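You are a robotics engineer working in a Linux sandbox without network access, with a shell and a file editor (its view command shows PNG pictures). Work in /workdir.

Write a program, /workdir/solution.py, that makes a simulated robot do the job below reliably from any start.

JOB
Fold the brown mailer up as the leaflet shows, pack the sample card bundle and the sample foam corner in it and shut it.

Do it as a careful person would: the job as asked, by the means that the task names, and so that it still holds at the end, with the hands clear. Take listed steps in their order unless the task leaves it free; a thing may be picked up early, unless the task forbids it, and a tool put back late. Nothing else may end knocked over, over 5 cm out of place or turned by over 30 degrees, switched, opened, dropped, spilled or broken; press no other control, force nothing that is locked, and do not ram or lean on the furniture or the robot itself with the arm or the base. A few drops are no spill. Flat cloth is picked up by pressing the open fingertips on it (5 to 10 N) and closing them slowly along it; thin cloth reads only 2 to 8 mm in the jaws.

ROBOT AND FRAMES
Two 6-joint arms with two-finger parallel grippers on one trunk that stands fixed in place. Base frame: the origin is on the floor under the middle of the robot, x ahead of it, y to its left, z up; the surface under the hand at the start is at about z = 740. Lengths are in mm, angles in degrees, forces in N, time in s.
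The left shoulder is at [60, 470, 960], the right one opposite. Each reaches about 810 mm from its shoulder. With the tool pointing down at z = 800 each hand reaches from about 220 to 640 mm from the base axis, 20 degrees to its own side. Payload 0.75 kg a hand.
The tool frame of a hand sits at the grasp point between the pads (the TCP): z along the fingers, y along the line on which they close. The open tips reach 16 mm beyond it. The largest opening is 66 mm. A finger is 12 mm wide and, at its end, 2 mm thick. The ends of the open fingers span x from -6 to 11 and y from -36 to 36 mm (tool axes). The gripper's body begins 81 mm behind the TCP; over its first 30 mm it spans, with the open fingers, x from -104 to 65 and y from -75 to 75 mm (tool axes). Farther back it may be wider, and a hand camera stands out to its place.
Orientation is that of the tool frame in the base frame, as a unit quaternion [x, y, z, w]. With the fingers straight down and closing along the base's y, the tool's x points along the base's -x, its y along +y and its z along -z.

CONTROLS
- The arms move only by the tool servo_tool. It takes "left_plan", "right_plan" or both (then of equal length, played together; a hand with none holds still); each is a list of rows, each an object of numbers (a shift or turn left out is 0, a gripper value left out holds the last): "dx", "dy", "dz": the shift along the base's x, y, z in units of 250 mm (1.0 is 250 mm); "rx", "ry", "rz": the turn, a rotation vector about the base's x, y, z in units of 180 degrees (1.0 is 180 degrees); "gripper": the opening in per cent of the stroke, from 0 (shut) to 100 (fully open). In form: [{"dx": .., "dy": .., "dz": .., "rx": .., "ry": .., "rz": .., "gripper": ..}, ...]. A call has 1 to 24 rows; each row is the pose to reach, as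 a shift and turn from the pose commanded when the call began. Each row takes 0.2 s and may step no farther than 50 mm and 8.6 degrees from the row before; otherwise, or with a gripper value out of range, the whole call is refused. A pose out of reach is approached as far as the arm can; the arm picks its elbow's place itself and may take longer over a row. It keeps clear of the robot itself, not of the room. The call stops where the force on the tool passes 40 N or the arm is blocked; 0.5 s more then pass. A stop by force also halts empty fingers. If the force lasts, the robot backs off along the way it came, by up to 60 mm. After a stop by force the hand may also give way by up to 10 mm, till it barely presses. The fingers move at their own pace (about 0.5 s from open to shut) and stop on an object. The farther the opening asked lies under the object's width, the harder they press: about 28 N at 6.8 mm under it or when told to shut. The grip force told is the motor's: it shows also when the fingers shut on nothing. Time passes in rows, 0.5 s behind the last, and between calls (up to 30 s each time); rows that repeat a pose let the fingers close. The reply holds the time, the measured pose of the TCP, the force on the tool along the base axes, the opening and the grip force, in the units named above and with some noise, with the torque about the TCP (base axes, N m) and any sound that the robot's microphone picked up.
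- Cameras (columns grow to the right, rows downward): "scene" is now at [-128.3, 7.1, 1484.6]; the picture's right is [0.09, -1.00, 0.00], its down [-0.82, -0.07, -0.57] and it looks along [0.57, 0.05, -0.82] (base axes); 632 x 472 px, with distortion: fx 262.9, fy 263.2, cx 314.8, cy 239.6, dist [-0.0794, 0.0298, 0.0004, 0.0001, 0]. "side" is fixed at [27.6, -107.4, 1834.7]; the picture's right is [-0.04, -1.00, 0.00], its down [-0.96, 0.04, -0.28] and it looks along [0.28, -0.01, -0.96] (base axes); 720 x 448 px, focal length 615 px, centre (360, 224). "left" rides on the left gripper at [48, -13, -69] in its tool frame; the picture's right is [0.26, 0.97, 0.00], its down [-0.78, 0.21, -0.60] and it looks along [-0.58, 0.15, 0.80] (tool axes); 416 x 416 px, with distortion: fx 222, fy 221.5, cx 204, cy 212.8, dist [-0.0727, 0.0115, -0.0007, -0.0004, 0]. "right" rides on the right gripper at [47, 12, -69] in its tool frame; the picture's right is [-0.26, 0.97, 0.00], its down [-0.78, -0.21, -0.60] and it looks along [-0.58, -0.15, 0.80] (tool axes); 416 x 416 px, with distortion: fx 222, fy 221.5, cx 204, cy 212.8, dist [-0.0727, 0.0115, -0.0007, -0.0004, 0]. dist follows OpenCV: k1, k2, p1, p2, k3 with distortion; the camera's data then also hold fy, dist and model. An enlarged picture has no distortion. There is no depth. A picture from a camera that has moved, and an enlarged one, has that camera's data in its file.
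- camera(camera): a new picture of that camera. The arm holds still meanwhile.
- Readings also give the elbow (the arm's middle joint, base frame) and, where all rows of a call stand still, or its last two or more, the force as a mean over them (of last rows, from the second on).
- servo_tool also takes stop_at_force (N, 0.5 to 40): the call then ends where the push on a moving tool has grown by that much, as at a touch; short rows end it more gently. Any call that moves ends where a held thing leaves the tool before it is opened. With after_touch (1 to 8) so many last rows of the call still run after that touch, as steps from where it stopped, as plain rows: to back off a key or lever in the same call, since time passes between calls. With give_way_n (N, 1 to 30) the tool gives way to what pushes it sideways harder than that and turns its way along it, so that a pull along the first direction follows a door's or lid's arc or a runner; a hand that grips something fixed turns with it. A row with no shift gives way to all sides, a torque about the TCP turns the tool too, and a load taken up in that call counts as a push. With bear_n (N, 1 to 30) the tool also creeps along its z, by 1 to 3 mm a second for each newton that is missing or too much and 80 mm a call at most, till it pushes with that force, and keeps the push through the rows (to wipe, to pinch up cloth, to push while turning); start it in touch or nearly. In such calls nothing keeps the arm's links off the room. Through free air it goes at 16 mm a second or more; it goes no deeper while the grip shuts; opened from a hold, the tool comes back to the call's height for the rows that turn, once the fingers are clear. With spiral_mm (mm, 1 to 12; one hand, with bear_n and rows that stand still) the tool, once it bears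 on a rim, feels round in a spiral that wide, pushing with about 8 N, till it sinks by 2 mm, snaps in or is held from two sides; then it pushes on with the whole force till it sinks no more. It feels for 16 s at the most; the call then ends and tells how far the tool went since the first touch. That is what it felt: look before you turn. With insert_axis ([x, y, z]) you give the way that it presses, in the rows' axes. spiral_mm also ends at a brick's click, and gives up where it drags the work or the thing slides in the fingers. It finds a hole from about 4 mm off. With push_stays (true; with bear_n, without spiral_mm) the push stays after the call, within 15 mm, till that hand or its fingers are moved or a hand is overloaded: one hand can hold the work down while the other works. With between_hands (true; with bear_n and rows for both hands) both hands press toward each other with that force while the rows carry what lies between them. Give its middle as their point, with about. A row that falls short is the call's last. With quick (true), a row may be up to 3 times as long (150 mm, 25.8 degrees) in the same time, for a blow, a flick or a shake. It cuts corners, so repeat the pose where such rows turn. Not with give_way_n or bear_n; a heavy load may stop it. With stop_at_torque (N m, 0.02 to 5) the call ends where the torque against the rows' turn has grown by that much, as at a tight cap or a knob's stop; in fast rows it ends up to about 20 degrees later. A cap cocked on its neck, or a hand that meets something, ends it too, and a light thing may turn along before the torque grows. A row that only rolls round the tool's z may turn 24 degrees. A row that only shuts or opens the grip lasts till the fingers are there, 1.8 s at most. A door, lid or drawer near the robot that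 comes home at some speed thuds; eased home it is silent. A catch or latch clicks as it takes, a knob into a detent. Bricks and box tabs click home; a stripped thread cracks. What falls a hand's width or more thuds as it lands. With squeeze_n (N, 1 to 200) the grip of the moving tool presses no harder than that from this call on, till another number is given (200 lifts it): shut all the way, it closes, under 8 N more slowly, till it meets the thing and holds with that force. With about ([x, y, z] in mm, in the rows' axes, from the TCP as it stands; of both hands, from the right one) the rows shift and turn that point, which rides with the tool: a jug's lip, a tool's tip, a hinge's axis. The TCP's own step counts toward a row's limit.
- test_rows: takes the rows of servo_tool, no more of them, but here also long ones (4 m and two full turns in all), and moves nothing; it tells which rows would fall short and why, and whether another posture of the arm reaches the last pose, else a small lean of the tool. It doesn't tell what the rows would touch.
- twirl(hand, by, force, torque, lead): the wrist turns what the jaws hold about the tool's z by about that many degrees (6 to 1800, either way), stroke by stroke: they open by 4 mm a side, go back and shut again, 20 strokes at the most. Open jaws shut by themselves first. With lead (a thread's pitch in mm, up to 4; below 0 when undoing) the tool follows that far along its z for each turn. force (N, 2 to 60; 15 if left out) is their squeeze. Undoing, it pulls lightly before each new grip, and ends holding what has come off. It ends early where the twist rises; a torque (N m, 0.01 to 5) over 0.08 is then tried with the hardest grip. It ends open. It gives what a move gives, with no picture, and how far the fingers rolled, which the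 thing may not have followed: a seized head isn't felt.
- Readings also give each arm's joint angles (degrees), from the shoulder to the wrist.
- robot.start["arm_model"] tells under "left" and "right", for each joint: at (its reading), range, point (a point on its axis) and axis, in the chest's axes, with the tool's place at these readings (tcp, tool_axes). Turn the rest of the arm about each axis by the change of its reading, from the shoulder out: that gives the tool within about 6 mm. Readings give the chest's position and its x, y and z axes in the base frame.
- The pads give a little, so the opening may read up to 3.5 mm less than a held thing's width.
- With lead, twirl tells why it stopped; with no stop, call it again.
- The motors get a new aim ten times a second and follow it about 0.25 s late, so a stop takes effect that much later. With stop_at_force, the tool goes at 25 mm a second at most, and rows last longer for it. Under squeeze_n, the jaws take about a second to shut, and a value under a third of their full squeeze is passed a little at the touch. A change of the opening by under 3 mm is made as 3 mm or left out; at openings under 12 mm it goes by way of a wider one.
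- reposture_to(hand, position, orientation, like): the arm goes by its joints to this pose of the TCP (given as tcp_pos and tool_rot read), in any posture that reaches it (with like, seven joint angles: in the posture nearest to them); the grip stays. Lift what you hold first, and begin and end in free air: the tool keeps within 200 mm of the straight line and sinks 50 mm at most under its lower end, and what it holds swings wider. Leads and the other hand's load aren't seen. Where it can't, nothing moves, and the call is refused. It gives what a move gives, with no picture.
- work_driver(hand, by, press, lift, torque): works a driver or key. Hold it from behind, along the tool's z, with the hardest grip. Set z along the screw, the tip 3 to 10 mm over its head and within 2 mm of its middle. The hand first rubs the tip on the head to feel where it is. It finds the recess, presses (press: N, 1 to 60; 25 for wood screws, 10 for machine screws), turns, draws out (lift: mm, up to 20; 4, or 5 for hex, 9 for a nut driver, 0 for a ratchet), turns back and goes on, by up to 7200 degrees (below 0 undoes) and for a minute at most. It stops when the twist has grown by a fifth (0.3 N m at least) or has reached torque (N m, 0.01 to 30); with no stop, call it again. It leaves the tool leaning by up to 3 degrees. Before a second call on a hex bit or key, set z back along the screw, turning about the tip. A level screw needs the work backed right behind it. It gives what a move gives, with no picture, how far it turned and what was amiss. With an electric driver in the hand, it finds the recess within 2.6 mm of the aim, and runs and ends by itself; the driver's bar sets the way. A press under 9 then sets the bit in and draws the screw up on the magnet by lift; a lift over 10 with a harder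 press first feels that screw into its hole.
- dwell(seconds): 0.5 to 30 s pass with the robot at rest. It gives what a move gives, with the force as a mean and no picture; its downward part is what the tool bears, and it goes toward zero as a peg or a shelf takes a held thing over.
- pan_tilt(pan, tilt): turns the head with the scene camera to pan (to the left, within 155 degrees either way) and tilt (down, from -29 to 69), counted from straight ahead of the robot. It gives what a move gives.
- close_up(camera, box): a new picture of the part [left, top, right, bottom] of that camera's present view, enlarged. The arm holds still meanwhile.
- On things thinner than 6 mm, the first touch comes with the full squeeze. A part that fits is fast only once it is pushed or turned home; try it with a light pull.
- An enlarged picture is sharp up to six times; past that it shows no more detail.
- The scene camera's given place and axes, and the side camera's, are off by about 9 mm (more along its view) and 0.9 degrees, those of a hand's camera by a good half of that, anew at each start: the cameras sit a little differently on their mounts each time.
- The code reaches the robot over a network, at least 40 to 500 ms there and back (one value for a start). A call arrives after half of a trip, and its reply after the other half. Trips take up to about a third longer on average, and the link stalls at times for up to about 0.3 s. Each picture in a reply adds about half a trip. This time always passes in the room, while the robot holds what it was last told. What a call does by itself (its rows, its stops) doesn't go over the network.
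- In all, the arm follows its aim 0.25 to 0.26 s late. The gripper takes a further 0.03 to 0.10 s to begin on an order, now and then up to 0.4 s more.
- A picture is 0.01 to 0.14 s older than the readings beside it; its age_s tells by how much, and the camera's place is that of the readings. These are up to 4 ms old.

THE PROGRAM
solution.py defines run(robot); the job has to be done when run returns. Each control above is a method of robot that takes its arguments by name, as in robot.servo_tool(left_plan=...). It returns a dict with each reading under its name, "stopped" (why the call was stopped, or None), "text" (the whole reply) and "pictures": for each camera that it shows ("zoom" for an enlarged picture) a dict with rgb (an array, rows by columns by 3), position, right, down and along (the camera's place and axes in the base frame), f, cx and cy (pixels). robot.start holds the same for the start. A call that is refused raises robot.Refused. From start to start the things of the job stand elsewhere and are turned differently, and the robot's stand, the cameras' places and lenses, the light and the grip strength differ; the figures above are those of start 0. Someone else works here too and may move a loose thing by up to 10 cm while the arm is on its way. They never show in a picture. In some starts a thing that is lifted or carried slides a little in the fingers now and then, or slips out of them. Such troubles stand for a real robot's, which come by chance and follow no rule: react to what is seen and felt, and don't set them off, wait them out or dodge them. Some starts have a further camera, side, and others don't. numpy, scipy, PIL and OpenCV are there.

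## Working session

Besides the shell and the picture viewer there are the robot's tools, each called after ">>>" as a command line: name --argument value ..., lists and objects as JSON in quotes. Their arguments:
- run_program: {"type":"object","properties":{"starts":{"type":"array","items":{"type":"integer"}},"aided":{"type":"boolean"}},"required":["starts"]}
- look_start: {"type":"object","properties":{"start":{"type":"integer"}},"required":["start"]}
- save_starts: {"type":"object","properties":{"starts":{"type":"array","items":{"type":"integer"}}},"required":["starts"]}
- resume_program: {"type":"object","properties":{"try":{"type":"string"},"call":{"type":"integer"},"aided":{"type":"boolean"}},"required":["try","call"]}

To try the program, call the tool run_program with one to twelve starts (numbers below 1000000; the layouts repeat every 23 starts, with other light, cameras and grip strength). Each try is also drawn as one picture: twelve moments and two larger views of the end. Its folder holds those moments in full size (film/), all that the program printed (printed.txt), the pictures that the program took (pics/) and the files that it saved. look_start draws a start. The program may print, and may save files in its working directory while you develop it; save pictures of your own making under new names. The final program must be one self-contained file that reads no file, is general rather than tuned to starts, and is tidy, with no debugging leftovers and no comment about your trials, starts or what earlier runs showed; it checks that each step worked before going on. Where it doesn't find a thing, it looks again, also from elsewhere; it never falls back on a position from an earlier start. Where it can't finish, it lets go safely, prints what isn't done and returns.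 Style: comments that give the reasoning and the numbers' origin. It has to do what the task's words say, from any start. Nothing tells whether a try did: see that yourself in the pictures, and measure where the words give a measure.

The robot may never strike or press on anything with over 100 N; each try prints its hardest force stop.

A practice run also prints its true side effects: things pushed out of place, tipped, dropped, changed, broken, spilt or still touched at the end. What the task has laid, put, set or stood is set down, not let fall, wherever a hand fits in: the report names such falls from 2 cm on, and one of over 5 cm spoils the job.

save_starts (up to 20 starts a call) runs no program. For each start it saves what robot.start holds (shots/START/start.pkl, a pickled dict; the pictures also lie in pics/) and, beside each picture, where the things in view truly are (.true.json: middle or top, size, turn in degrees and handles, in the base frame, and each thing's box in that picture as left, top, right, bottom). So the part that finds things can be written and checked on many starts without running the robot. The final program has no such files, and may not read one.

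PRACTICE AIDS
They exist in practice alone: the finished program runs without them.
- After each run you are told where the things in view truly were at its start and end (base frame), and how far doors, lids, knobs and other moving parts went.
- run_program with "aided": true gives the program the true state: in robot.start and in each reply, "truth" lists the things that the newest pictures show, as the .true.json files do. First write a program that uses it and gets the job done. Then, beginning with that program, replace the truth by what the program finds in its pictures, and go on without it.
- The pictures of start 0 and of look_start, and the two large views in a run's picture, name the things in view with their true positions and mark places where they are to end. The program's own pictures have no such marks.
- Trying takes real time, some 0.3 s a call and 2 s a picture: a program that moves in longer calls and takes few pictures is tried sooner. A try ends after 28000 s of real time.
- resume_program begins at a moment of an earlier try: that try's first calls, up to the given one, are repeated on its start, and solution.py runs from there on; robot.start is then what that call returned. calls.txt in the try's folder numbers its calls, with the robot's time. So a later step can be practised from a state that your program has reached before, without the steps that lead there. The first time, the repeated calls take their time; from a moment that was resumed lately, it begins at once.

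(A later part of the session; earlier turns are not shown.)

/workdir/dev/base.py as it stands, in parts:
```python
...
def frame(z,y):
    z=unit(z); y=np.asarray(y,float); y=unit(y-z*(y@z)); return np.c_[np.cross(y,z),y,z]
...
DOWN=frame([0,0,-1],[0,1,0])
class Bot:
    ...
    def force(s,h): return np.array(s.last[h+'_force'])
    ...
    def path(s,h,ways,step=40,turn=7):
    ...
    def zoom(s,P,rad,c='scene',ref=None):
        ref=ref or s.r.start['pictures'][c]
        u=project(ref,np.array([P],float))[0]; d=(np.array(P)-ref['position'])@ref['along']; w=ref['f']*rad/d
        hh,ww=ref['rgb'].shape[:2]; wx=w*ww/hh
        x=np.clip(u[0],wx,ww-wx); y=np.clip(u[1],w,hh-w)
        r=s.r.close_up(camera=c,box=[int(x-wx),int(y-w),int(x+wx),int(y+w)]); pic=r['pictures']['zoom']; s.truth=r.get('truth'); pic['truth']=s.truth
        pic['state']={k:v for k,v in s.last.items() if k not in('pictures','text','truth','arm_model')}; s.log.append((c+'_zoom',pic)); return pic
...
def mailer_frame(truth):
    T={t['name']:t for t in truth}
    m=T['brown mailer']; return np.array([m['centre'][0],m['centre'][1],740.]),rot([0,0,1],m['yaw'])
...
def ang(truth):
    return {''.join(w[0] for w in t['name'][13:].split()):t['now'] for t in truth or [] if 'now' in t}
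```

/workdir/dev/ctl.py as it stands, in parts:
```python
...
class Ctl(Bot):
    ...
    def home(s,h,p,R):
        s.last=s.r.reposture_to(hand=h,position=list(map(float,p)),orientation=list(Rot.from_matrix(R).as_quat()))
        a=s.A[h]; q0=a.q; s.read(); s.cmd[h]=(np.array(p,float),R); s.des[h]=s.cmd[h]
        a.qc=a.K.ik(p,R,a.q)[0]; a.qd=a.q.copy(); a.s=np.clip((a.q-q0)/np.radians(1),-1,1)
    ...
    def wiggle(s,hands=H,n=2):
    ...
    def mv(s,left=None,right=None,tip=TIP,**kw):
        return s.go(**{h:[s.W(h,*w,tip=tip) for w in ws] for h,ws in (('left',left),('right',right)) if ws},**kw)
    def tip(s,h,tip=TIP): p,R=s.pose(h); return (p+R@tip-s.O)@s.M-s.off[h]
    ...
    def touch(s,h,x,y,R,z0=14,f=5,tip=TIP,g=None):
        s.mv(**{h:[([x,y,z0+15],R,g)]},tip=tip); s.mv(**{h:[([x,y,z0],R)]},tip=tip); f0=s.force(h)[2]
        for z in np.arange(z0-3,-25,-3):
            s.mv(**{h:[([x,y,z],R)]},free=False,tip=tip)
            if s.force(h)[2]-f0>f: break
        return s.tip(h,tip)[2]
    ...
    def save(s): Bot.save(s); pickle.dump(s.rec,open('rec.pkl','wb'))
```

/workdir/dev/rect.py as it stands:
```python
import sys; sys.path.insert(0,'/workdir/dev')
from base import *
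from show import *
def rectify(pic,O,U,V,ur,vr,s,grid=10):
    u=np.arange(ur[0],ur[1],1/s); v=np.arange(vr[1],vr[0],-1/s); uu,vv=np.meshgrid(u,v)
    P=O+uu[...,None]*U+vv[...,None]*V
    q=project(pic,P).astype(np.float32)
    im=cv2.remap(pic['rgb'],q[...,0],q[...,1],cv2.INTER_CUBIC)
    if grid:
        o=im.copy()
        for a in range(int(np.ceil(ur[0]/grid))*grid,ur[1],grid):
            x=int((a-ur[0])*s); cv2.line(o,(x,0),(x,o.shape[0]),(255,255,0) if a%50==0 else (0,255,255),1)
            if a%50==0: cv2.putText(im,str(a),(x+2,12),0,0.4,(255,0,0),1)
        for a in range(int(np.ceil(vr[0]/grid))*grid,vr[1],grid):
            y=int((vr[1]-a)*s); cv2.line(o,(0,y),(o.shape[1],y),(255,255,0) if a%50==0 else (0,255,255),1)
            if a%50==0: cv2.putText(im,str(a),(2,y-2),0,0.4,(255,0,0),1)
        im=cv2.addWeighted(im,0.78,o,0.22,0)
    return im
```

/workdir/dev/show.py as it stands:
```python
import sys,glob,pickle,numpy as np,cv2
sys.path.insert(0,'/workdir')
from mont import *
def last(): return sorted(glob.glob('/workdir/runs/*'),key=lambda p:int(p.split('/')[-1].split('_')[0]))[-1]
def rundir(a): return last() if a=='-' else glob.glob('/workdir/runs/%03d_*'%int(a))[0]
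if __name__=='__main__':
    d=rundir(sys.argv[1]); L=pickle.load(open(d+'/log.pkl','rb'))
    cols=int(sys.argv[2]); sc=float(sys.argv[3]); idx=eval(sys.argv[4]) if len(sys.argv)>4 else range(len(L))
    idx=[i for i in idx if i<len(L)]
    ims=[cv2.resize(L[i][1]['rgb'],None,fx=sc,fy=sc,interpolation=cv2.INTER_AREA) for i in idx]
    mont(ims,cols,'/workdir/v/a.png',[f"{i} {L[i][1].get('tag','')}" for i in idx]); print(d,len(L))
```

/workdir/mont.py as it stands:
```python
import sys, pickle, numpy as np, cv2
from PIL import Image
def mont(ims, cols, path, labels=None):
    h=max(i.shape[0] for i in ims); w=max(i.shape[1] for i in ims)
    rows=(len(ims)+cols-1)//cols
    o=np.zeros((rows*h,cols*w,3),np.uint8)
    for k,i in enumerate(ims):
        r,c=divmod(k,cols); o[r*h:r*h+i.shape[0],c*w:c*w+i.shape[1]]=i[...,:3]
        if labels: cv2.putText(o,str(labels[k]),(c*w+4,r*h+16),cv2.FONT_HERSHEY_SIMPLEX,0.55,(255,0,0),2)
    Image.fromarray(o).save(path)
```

>>> run_program --starts '[12]' --aided true

```text
start 12: the program ran to its end; ended at 77 s after 48 calls; force stops 0; side effects: sample box is still touched; picture: runs/014_start12/film.png
truly, at the start (base frame, mm): brown mailer middle [387.0, 130.0, 741.0], turned -88.0 degrees; sample card bundle middle [391.0, 453.0, 748.0], turned 55.0 degrees; brown mailer inside top [391.0, 130.0, 743.0], turned -88.0 degrees; sample foam corner middle [531.0, -172.0, 748.0], turned 33.0 degrees; brown mailer right wall top middle [391.0, -30.0, 741.0], turned to 0.0 degrees (shut 90.0, open 0.0); brown mailer right inner wall middle [392.0, -64.0, 741.0], turned to 0.0 degrees (shut 90.0, open 0.0); brown mailer right outer wall middle [391.0, 5.0, 741.0], turned to -0.0 degrees (shut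 90.0, open 0.0); brown mailer right front ear middle [304.0, 13.0, 741.0], turned to -0.0 degrees (shut 90.0, open 0.0); brown mailer right back ear middle [477.0, 18.0, 741.0], turned to 0.0 degrees (shut 90.0, open 0.0); brown mailer front wall middle [300.0, 128.0, 741.0], turned to 0.0 degrees (shut 90.0, open 0.0); brown mailer back wall middle [475.0, 132.0, 741.0], turned to -0.0 degrees (shut 90.0, open 0.0); brown mailer left wall top middle [383.0, 290.0, 741.0], turned to 0.0 degrees (shut 90.0, open 0.0); brown mailer left outer wall middle [384.0, 255.0, 741.0], turned to -0.0 degrees (shut 90.0, open 0.0); brown mailer left inner wall middle [382.0, 324.0, 741.0], turned to 0.0 degrees (shut 90.0, open 0.0); brown mailer left front ear middle [298.0, 243.0, 741.0], turned to -0.0 degrees (shut 90.0, open 0.0); brown mailer right lid wing middle [565.0, 30.0, 741.0], turned to 0.0 degrees (shut 90.0, open 0.0)
truly, at the end (base frame, mm): brown mailer middle [394.0, 127.0, 741.0], turned -87.0 degrees; sample card bundle middle [391.0, 453.0, 748.0], turned 55.0 degrees; brown mailer inside top [398.0, 127.0, 743.0], turned -87.0 degrees; sample foam corner middle [531.0, -172.0, 748.0], turned 33.0 degrees; brown mailer left outer wall middle [387.0, 251.0, 742.0], turned to 0.0 degrees (shut 90.0, open 0.0); brown mailer front wall middle [306.0, 122.0, 742.0], turned to 0.0 degrees (shut 90.0, open 0.0); brown mailer back wall middle [482.0, 131.0, 742.0], turned to -0.0 degrees (shut 90.0, open 0.0); brown mailer left front ear middle [301.0, 237.0, 742.0], turned to 0.0 degrees (shut 90.0, open 0.0); brown mailer left back ear middle [474.0, 246.0, 742.0], turned to 0.0 degrees (shut 90.0, open 0.0); brown mailer left wall top middle [386.0, 286.0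, 742.0], turned to -0.0 degrees (shut 90.0, open 0.0); brown mailer left inner wall middle [384.0, 320.0, 742.0], turned to -0.0 degrees (shut 90.0, open 0.0); brown mailer right outer wall middle [400.0, 2.0, 742.0], turned to 0.1 degrees (shut 90.0, open 0.0); brown mailer lid middle [568.0, 135.0, 741.0], turned to 0.0 degrees (shut 90.0, open 0.0); brown mailer left lid wing middle [563.0, 240.0, 742.0], turned to 0.0 degrees (shut 90.0, open 0.0); brown mailer right front ear middle [313.0, 7.0, 742.0], turned to 0.0 degrees (shut 90.0, open 0.0); brown mailer right back ear middle [486.0, 16.0, 742.0], turned to 0.0 degrees (shut 90.0, open 0.0)
truly, parts that move: brown mailer right wall top turns from 90 (shut) to 0 (open) degrees: 0 at the start, -1.6 to 14.8 on the way, -1.6 at the end; brown mailer right inner wall turns from 90 (shut) to 0 (open) degrees: 0 at the start, 0 to 34.3 on the way, 12.3 at the end; brown mailer right outer wall turns from 90 (shut) to 0 (open) degrees: -0 at the start, -0 to 2.1 on the way, 0.1 at the end; brown mailer right front ear turns from 90 (shut) to 0 (open) degrees: -0 at the start, -0 to -0 on the way, 0 at the end; brown mailer right back ear turns from 90 (shut) to 0 (open) degrees: 0 at the start, 0 to 0 on the way, 0 at the end; brown mailer front wall turns from 90 (shut) to 0 (open) degrees: 0 at the start, 0 to 0 on the way, 0 at the end; brown mailer back wall turns from 90 (shut) to 0 (open) degrees: -0 at the start, -0 to -0 on the way, -0 at the end; brown mailer left wall top turns from 90 (shut) to 0 (open) degrees: 0 at the start, 0 to 0 on the way, -0 at the end
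tilt 15 2.2075137445938253
a4 [0.2, -0.0, -0.0] tip [230.4   7.2   3. ] [ 4.9  2.5 -0.7]
a8 [2.1, 1.4, 1.2] tip [229.8   7.6   9.7] [ 5.3  1.7 -1.3]
a12 [-0.0, 7.6, 7.7] tip [227.9   8.6  19.6] [6.6 2.3 0.7]
a18 [-0.0, 14.6, 14.9] tip [222.    9.9  34.9] [6.1 1.2 1.6]
a25 [-0.0, 14.8, 34.3] tip [209.4  11.4  52.1] [3.9 4.2 1.9]
a35 [0.2, -1.6, 12.3] tip [187.4  -2.3  64.9] [-2.   0.4 -0.3]
a45 [0.2, -1.6, 12.3] tip [171.6   1.   78.3] [ 0.8 -1.2 -1.6]
a60 [0.2, -1.6, 12.3] tip [147.3   0.9  91.1] [ 2.5 -2.8  0. ]
a75 [0.2, -1.6, 12.3] tip [121.1   1.7  97.8] [ 1.3 -1.6  0.8]
a90 [0.2, -1.6, 12.3] tip [ 94.5   1.  100.9] [ 1.8 -2.6  0.7]
away [0.2, nan, nan] tip [260.2   1.1 177.9] [-0.9  2.4 -0.3]
10s [0.1, nan, nan] tip [260.2   1.1 177.9] [-0.9  2.4 -0.3]
```

```bash
cd /workdir; python3 dev/show.py - 4 0.5 "range(1,13)"
```

```text
/workdir/runs/014_start12 13
```

View /workdir/v/a.png

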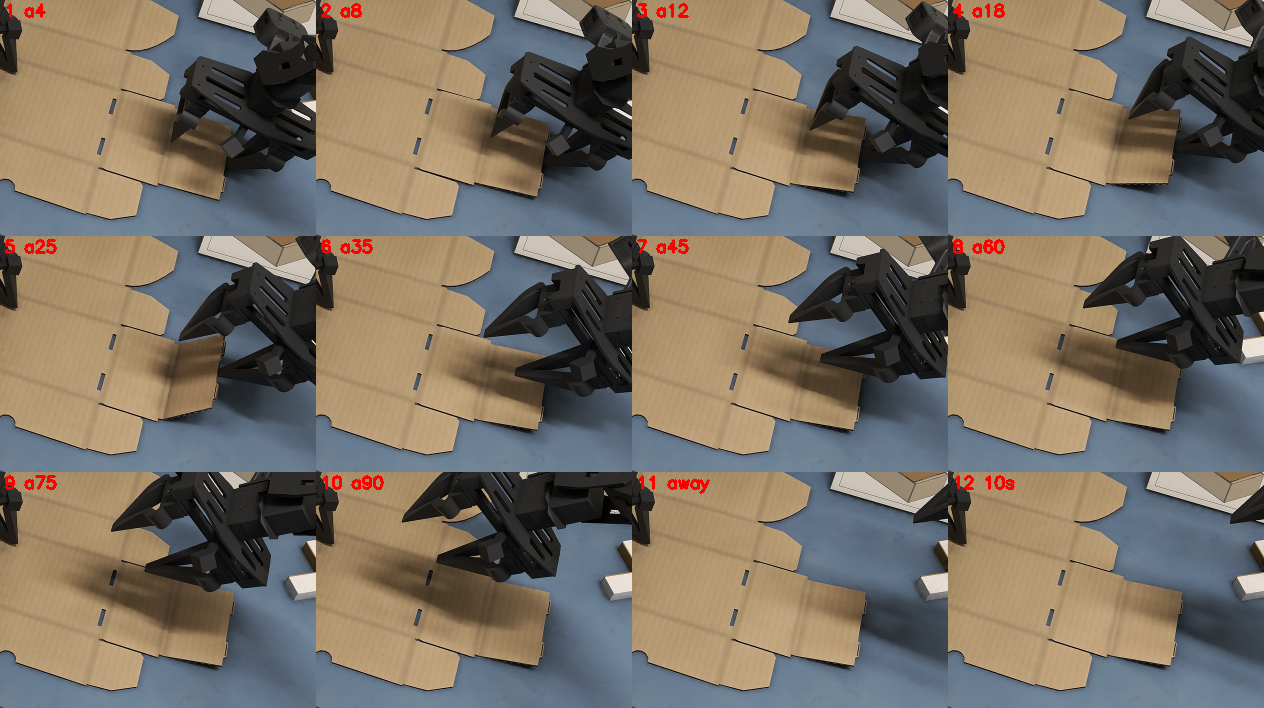

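```bash
cd /workdir; python3 -c "
import sys; sys.path.insert(0,'dev')
from rect import *
import json
from PIL import Image
def load(f):
    p={k:(np.array(v) if isinstance(v,list) else v) for k,v in json.load(open(f+'.json')).items()}; p['rgb']=np.array(Image.open(f+'.png'))[...,:3]; return p
ims=[]
for c in ('002_scene','009_side'):
    p=load('runs/004_start4/pics/'+c)
    ims.append(rectify(p,np.array([0,0,833.]),np.array([0,-1.,0]),np.array([1.,0,0]),(-650,650),(-50,300),1.1,50))
mont(ims,1,'v/a.png')
ims=[]
for s in range(23):
    d=pickle.load(open(f'shots/{s}/start.pkl','rb'))
    ims.append(rectify(d['pictures']['scene'],np.array([0,0,740.]),np.array([0,-1.,0]),np.array([1.,0,0]),(-700,700),(100,900),0.26,0))
mont(ims,4,'v/b.png',list(range(23)))
"

```

```text
(no output)
```

View /workdir/v/a.png

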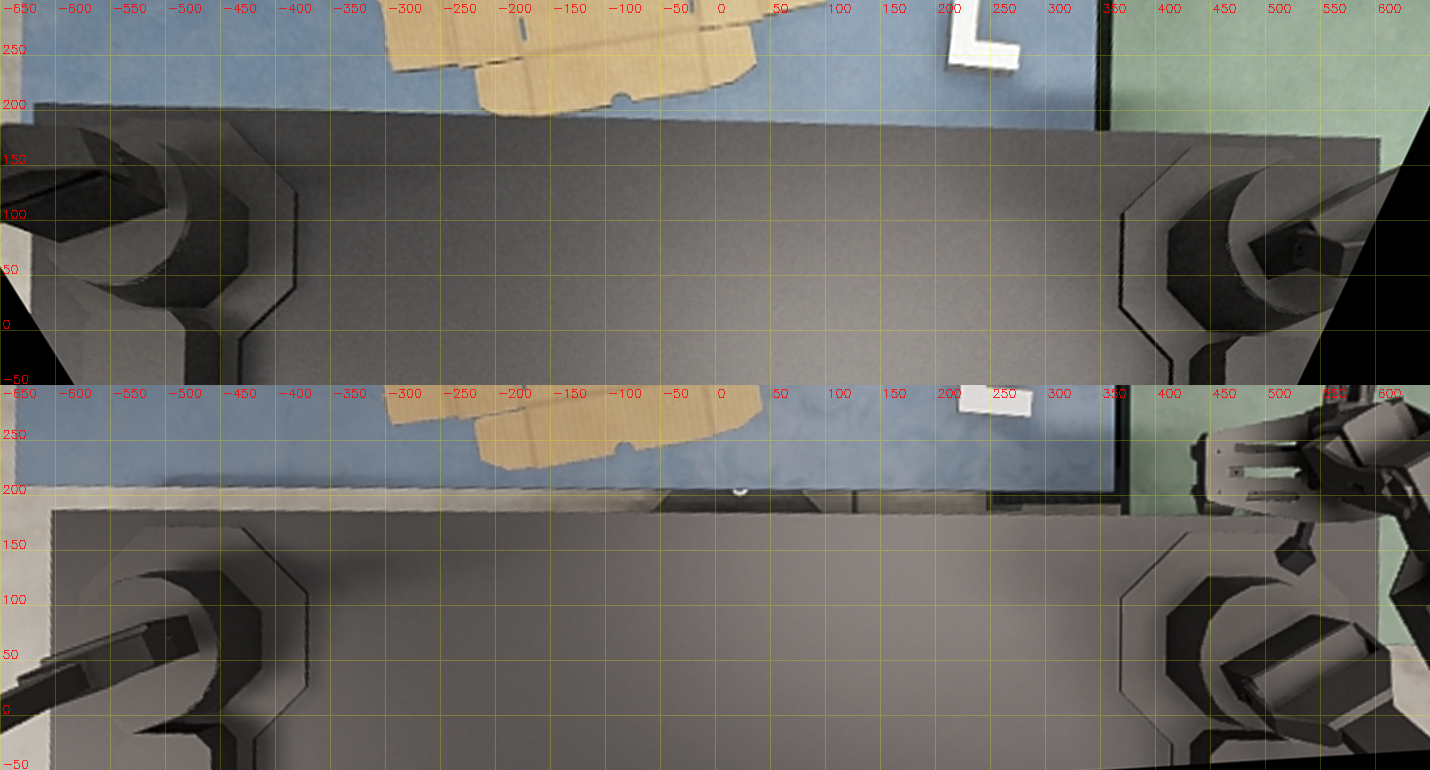

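View /workdir/v/b.png

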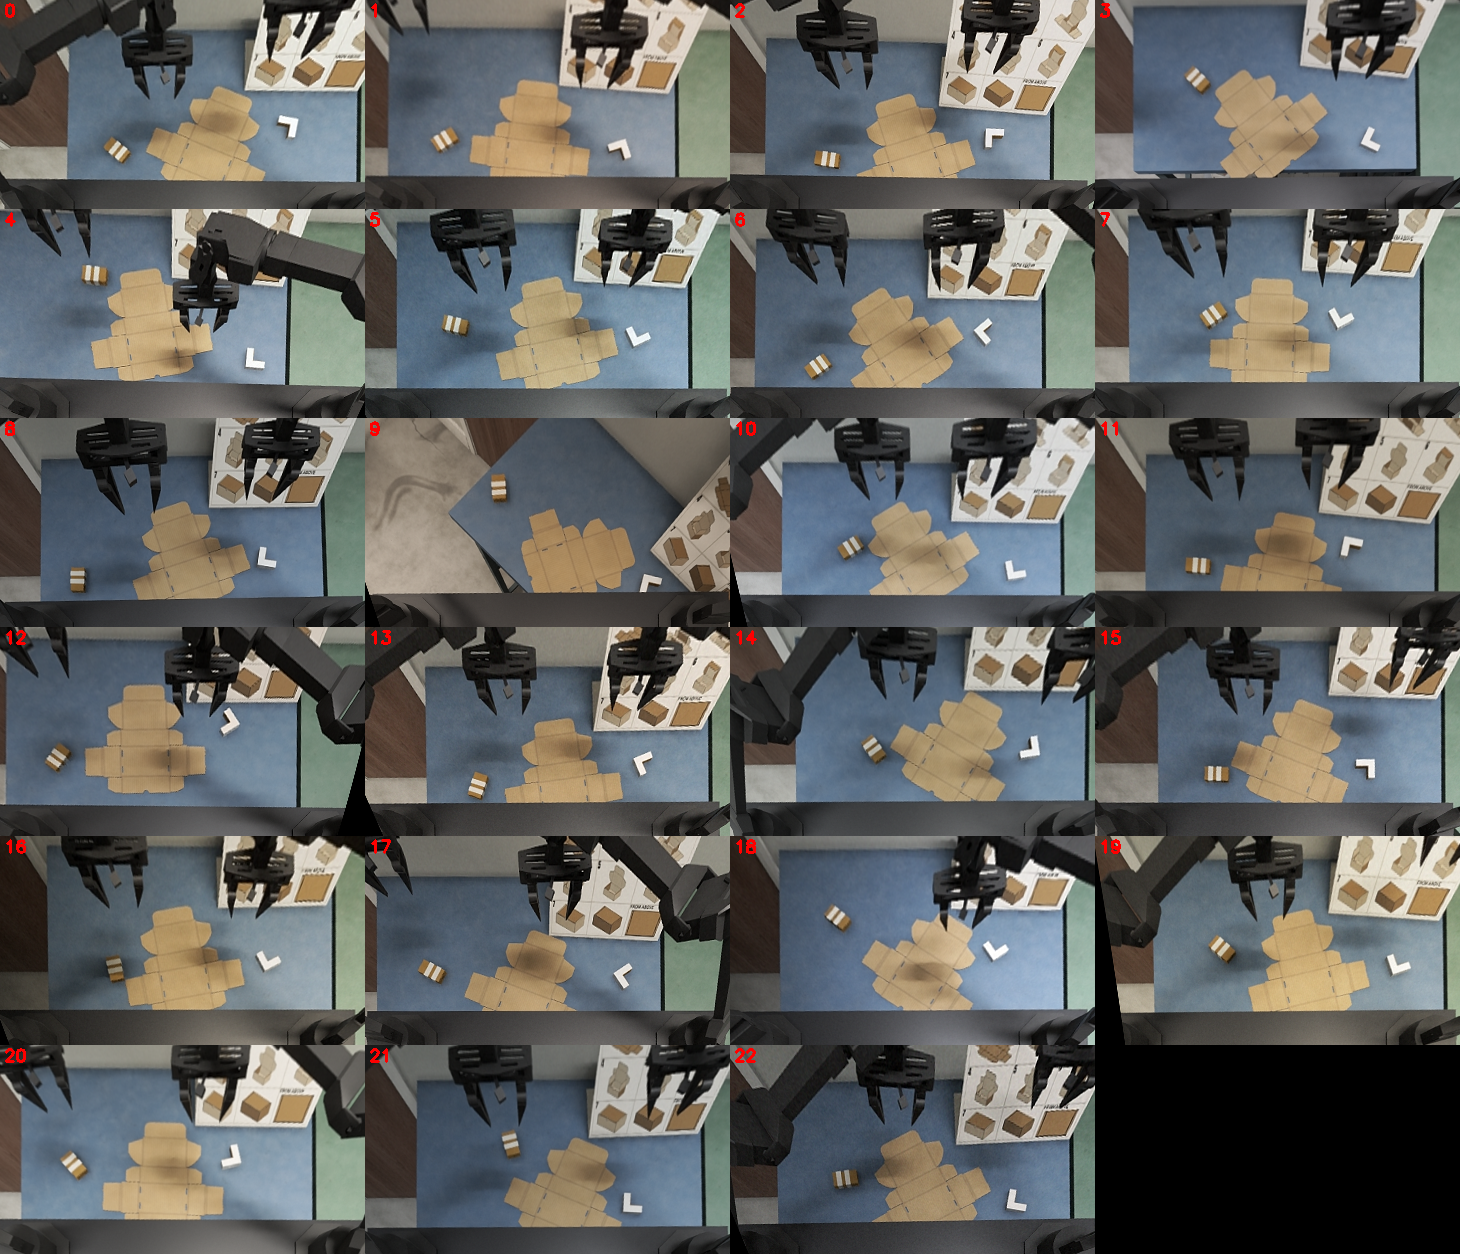

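```bash
cd /workdir; cat >> dev/ctl.py <<'E'
def tool(z,y,x=None):
    R=frame(z,y)
    if x is not None and R[:,0]@np.array(x,float)<0: R=R@np.diag([-1,-1,1])
    return R
def lowtip(R,g=66): return np.array([2.5,-(g/2+1)*np.sign(R[2,1]),15])
E
cat > solution.py <<'E'
import sys; sys.path.insert(0,'/workdir/dev')
from ctl import *
def run(robot):
    b=Ctl(robot)
    b.home('left',[330,330,930],DOWN); b.home('right',[330,-150,930],DOWN)
    b.wiggle()
    b.zoom([380,130,740],260)
    b.O,b.M=mailer_frame(b.truth)
    RH=tool([-1,0,-0.9],[1,0,0],[0,-1,0])
    b.mv(right=[([45,25,80],RH,0)])
    b.touch('right',45,25,RH,f=15)
    def look(tag):
        p=b.zoom(b.O+b.M@[0,-60,30],130); p['tag']=tag; a=ang(b.truth)
        print(tag,a.get('fw'),a.get('lfe'),'t%.0f'%b.last['time'],'tip',b.tip('left',T),b.force('left')@b.M)
    R=tool([0.15,0.27,-1],[0,1,0],[-1,0,0]); T=lowtip(R); X=-25
    b.mv(left=[([X,-128,120],R,66)],tip=T)
    z0=b.touch('left',X,-128,R,tip=T)
    b.mv(left=[([X,-128,z0+1],R),([X,-108,z0+0.5],R)],free=False,tip=T,step=3)
    def arc(a0,a1,r,X=X):
        b.mv(left=[([X,-56.6-r*np.cos(a),z0+r*np.sin(a)],R) for a in np.radians(np.linspace(a0,a1,int(abs(a1-a0)/5)+1))],step=8,free=False,tip=T)
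    arc(5,25,53); look('25'); arc(25,45,54); look('45'); arc(45,60,54); look('60')
    b.mv(left=[([X,-125,60],R)],tip=T); look('off')
    X=-50
    for a in (70,90,110,125):
        b.mv(left=[([X,-125,25],R)],tip=T); arc(30,a,48,X); look('push%d'%a)
        if a==110: robot.dwell(seconds=10)
        arc(a,40,48,X); b.mv(left=[([X,-125,35],R)],tip=T); look('off')
        if a==90: robot.dwell(seconds=25); look('off25')
    robot.dwell(seconds=30); look('30s'); robot.dwell(seconds=30); robot.dwell(seconds=30); look('90s')
    b.save()
E
```

```text
(no output)
```

>>> run_program --starts '[12]' --aided true

```text
start 12: the program ran to its end; ended at 226 s after 69 calls; force stops 0; side effects: sample box is still touched; picture: runs/015_start12/film.png
truly, at the start (base frame, mm): brown mailer middle [387.0, 130.0, 741.0], turned -88.0 degrees; sample card bundle middle [391.0, 453.0, 748.0], turned 55.0 degrees; brown mailer inside top [391.0, 130.0, 743.0], turned -88.0 degrees; sample foam corner middle [531.0, -172.0, 748.0], turned 33.0 degrees; brown mailer right wall top middle [391.0, -30.0, 741.0], turned to 0.0 degrees (shut 90.0, open 0.0); brown mailer right inner wall middle [392.0, -64.0, 741.0], turned to 0.0 degrees (shut 90.0, open 0.0); brown mailer right outer wall middle [391.0, 5.0, 741.0], turned to -0.0 degrees (shut 90.0, open 0.0); brown mailer right front ear middle [304.0, 13.0, 741.0], turned to -0.0 degrees (shut 90.0, open 0.0); brown mailer right back ear middle [477.0, 18.0, 741.0], turned to 0.0 degrees (shut 90.0, open 0.0); brown mailer front wall middle [300.0, 128.0, 741.0], turned to 0.0 degrees (shut 90.0, open 0.0); brown mailer back wall middle [475.0, 132.0, 741.0], turned to -0.0 degrees (shut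 90.0, open 0.0); brown mailer left wall top middle [383.0, 290.0, 741.0], turned to 0.0 degrees (shut 90.0, open 0.0); brown mailer left outer wall middle [384.0, 255.0, 741.0], turned to -0.0 degrees (shut 90.0, open 0.0); brown mailer left inner wall middle [382.0, 324.0, 741.0], turned to 0.0 degrees (shut 90.0, open 0.0); brown mailer left front ear middle [298.0, 243.0, 741.0], turned to -0.0 degrees (shut 90.0, open 0.0); brown mailer right lid wing middle [565.0, 30.0, 741.0], turned to 0.0 degrees (shut 90.0, open 0.0)
truly, at the end (base frame, mm): brown mailer middle [388.0, 131.0, 741.0], turned -88.0 degrees; sample card bundle middle [391.0, 453.0, 748.0], turned 55.0 degrees; brown mailer inside top [392.0, 131.0, 743.0], turned -88.0 degrees; sample foam corner middle [531.0, -172.0, 748.0], turned 33.0 degrees; brown mailer back wall middle [476.0, 133.0, 741.0], turned to 0.0 degrees (shut 90.0, open 0.0); brown mailer front wall middle [300.0, 129.0, 742.0], turned to 0.1 degrees (shut 90.0, open 0.0); brown mailer right outer wall middle [392.0, 6.0, 742.0], turned to 0.0 degrees (shut 90.0, open 0.0); brown mailer left front ear middle [298.0, 244.0, 742.0], turned to 0.0 degrees (shut 90.0, open 0.0); brown mailer right back ear middle [478.0, 18.0, 742.0], turned to 0.0 degrees (shut 90.0, open 0.0); brown mailer right wall top middle [393.0, -29.0, 742.0], turned to -0.0 degrees (shut 90.0, open 0.0); brown mailer right front ear middle [305.0, 14.0, 742.0], turned to -0.0 degrees (shut 90.0, open 0.0); brown mailer left outer wall middle [385.0, 256.0, 741.0], turned to 0.0 degrees (shut 90.0, open 0.0); brown mailer lid middle [563.0, 136.0, 741.0], turned to -0.0 degrees (shut 90.0, open 0.0); brown mailer right inner wall middle [393.0, -63.0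, 742.0], turned to -0.0 degrees (shut 90.0, open 0.0); brown mailer right lid wing middle [566.0, 31.0, 741.0], turned to 0.0 degrees (shut 90.0, open 0.0); brown mailer left wall top middle [384.0, 291.0, 741.0], turned to -0.0 degrees (shut 90.0, open 0.0)
truly, parts that move: brown mailer right wall top turns from 90 (shut) to 0 (open) degrees: 0 at the start, 0 to 0 on the way, -0 at the end; brown mailer right inner wall turns from 90 (shut) to 0 (open) degrees: 0 at the start, 0 to 0 on the way, -0 at the end; brown mailer right outer wall turns from 90 (shut) to 0 (open) degrees: -0 at the start, -0 to -0 on the way, 0 at the end; brown mailer right front ear turns from 90 (shut) to 0 (open) degrees: -0 at the start, -0 to -0 on the way, -0 at the end; brown mailer right back ear turns from 90 (shut) to 0 (open) degrees: 0 at the start, 0 to 0 on the way, 0 at the end; brown mailer front wall turns from 90 (shut) to 0 (open) degrees: 0 at the start, 0 to 0.1 on the way, 0.1 at the end; brown mailer back wall turns from 90 (shut) to 0 (open) degrees: -0 at the start, -0 to -0 on the way, 0 at the end; brown mailer left wall top turns from 90 (shut) to 0 (open) degrees: 0 at the start, 0 to 0 on the way, -0 at the end
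25 0.1 0.0 t44 tip [ -27.  -106.3   22.6] [ 0.5  0.3 -0.9]
45 0.1 0.0 t46 tip [-27.9 -96.5  37.4] [-0.1  0.4 -1.3]
60 0.1 0.0 t48 tip [-27.6 -86.   46.8] [-0.6 -1.2 -1.9]
off 0.1 0.0 t50 tip [ -26.  -126.6   57.6] [ 2.4  1.4 -1.5]
push70 0.1 0.0 t55 tip [-51.5 -72.1  47. ] [-0.3 -0.4 -1.3]
off 0.1 0.0 t59 tip [ -51.7 -125.5   32.7] [ 1.5  0.5 -1.2]
push90 0.1 0.0 t65 tip [-50.6 -56.2  51.6] [-1.2 -1.1  0.4]
off 0.1 0.0 t70 tip [ -50.1 -124.5   33.2] [ 2.1  0.7 -1.3]
off25 0.1 0.0 t70 tip [ -50.1 -124.5   33.2] [ 2.1  0.7 -1.3]
push110 0.1 0.0 t102 tip [-51.1 -40.5  49.7] [-1.7 -1.4  1. ]
off 0.1 0.0 t119 tip [ -49.7 -124.6   33.2] [ 1.1  1.5 -0.3]
push125 0.1 0.0 t126 tip [-51.1 -28.8  44.5] [-1.3 -1.   0.3]
off 0.1 0.0 t132 tip [ -51.  -125.4   33.3] [ 1.5  1.1 -0.8]
30s 0.1 0.0 t132 tip [ -51.  -125.4   33.3] [ 1.5  1.1 -0.8]
90s 0.1 0.0 t132 tip [ -51.  -125.4   33.3] [ 1.5  1.1 -0.8]
```

```bash
cd /workdir; python3 dev/show.py - 4 0.5 "range(1,13)"
```

```text
/workdir/runs/015_start12 16
```

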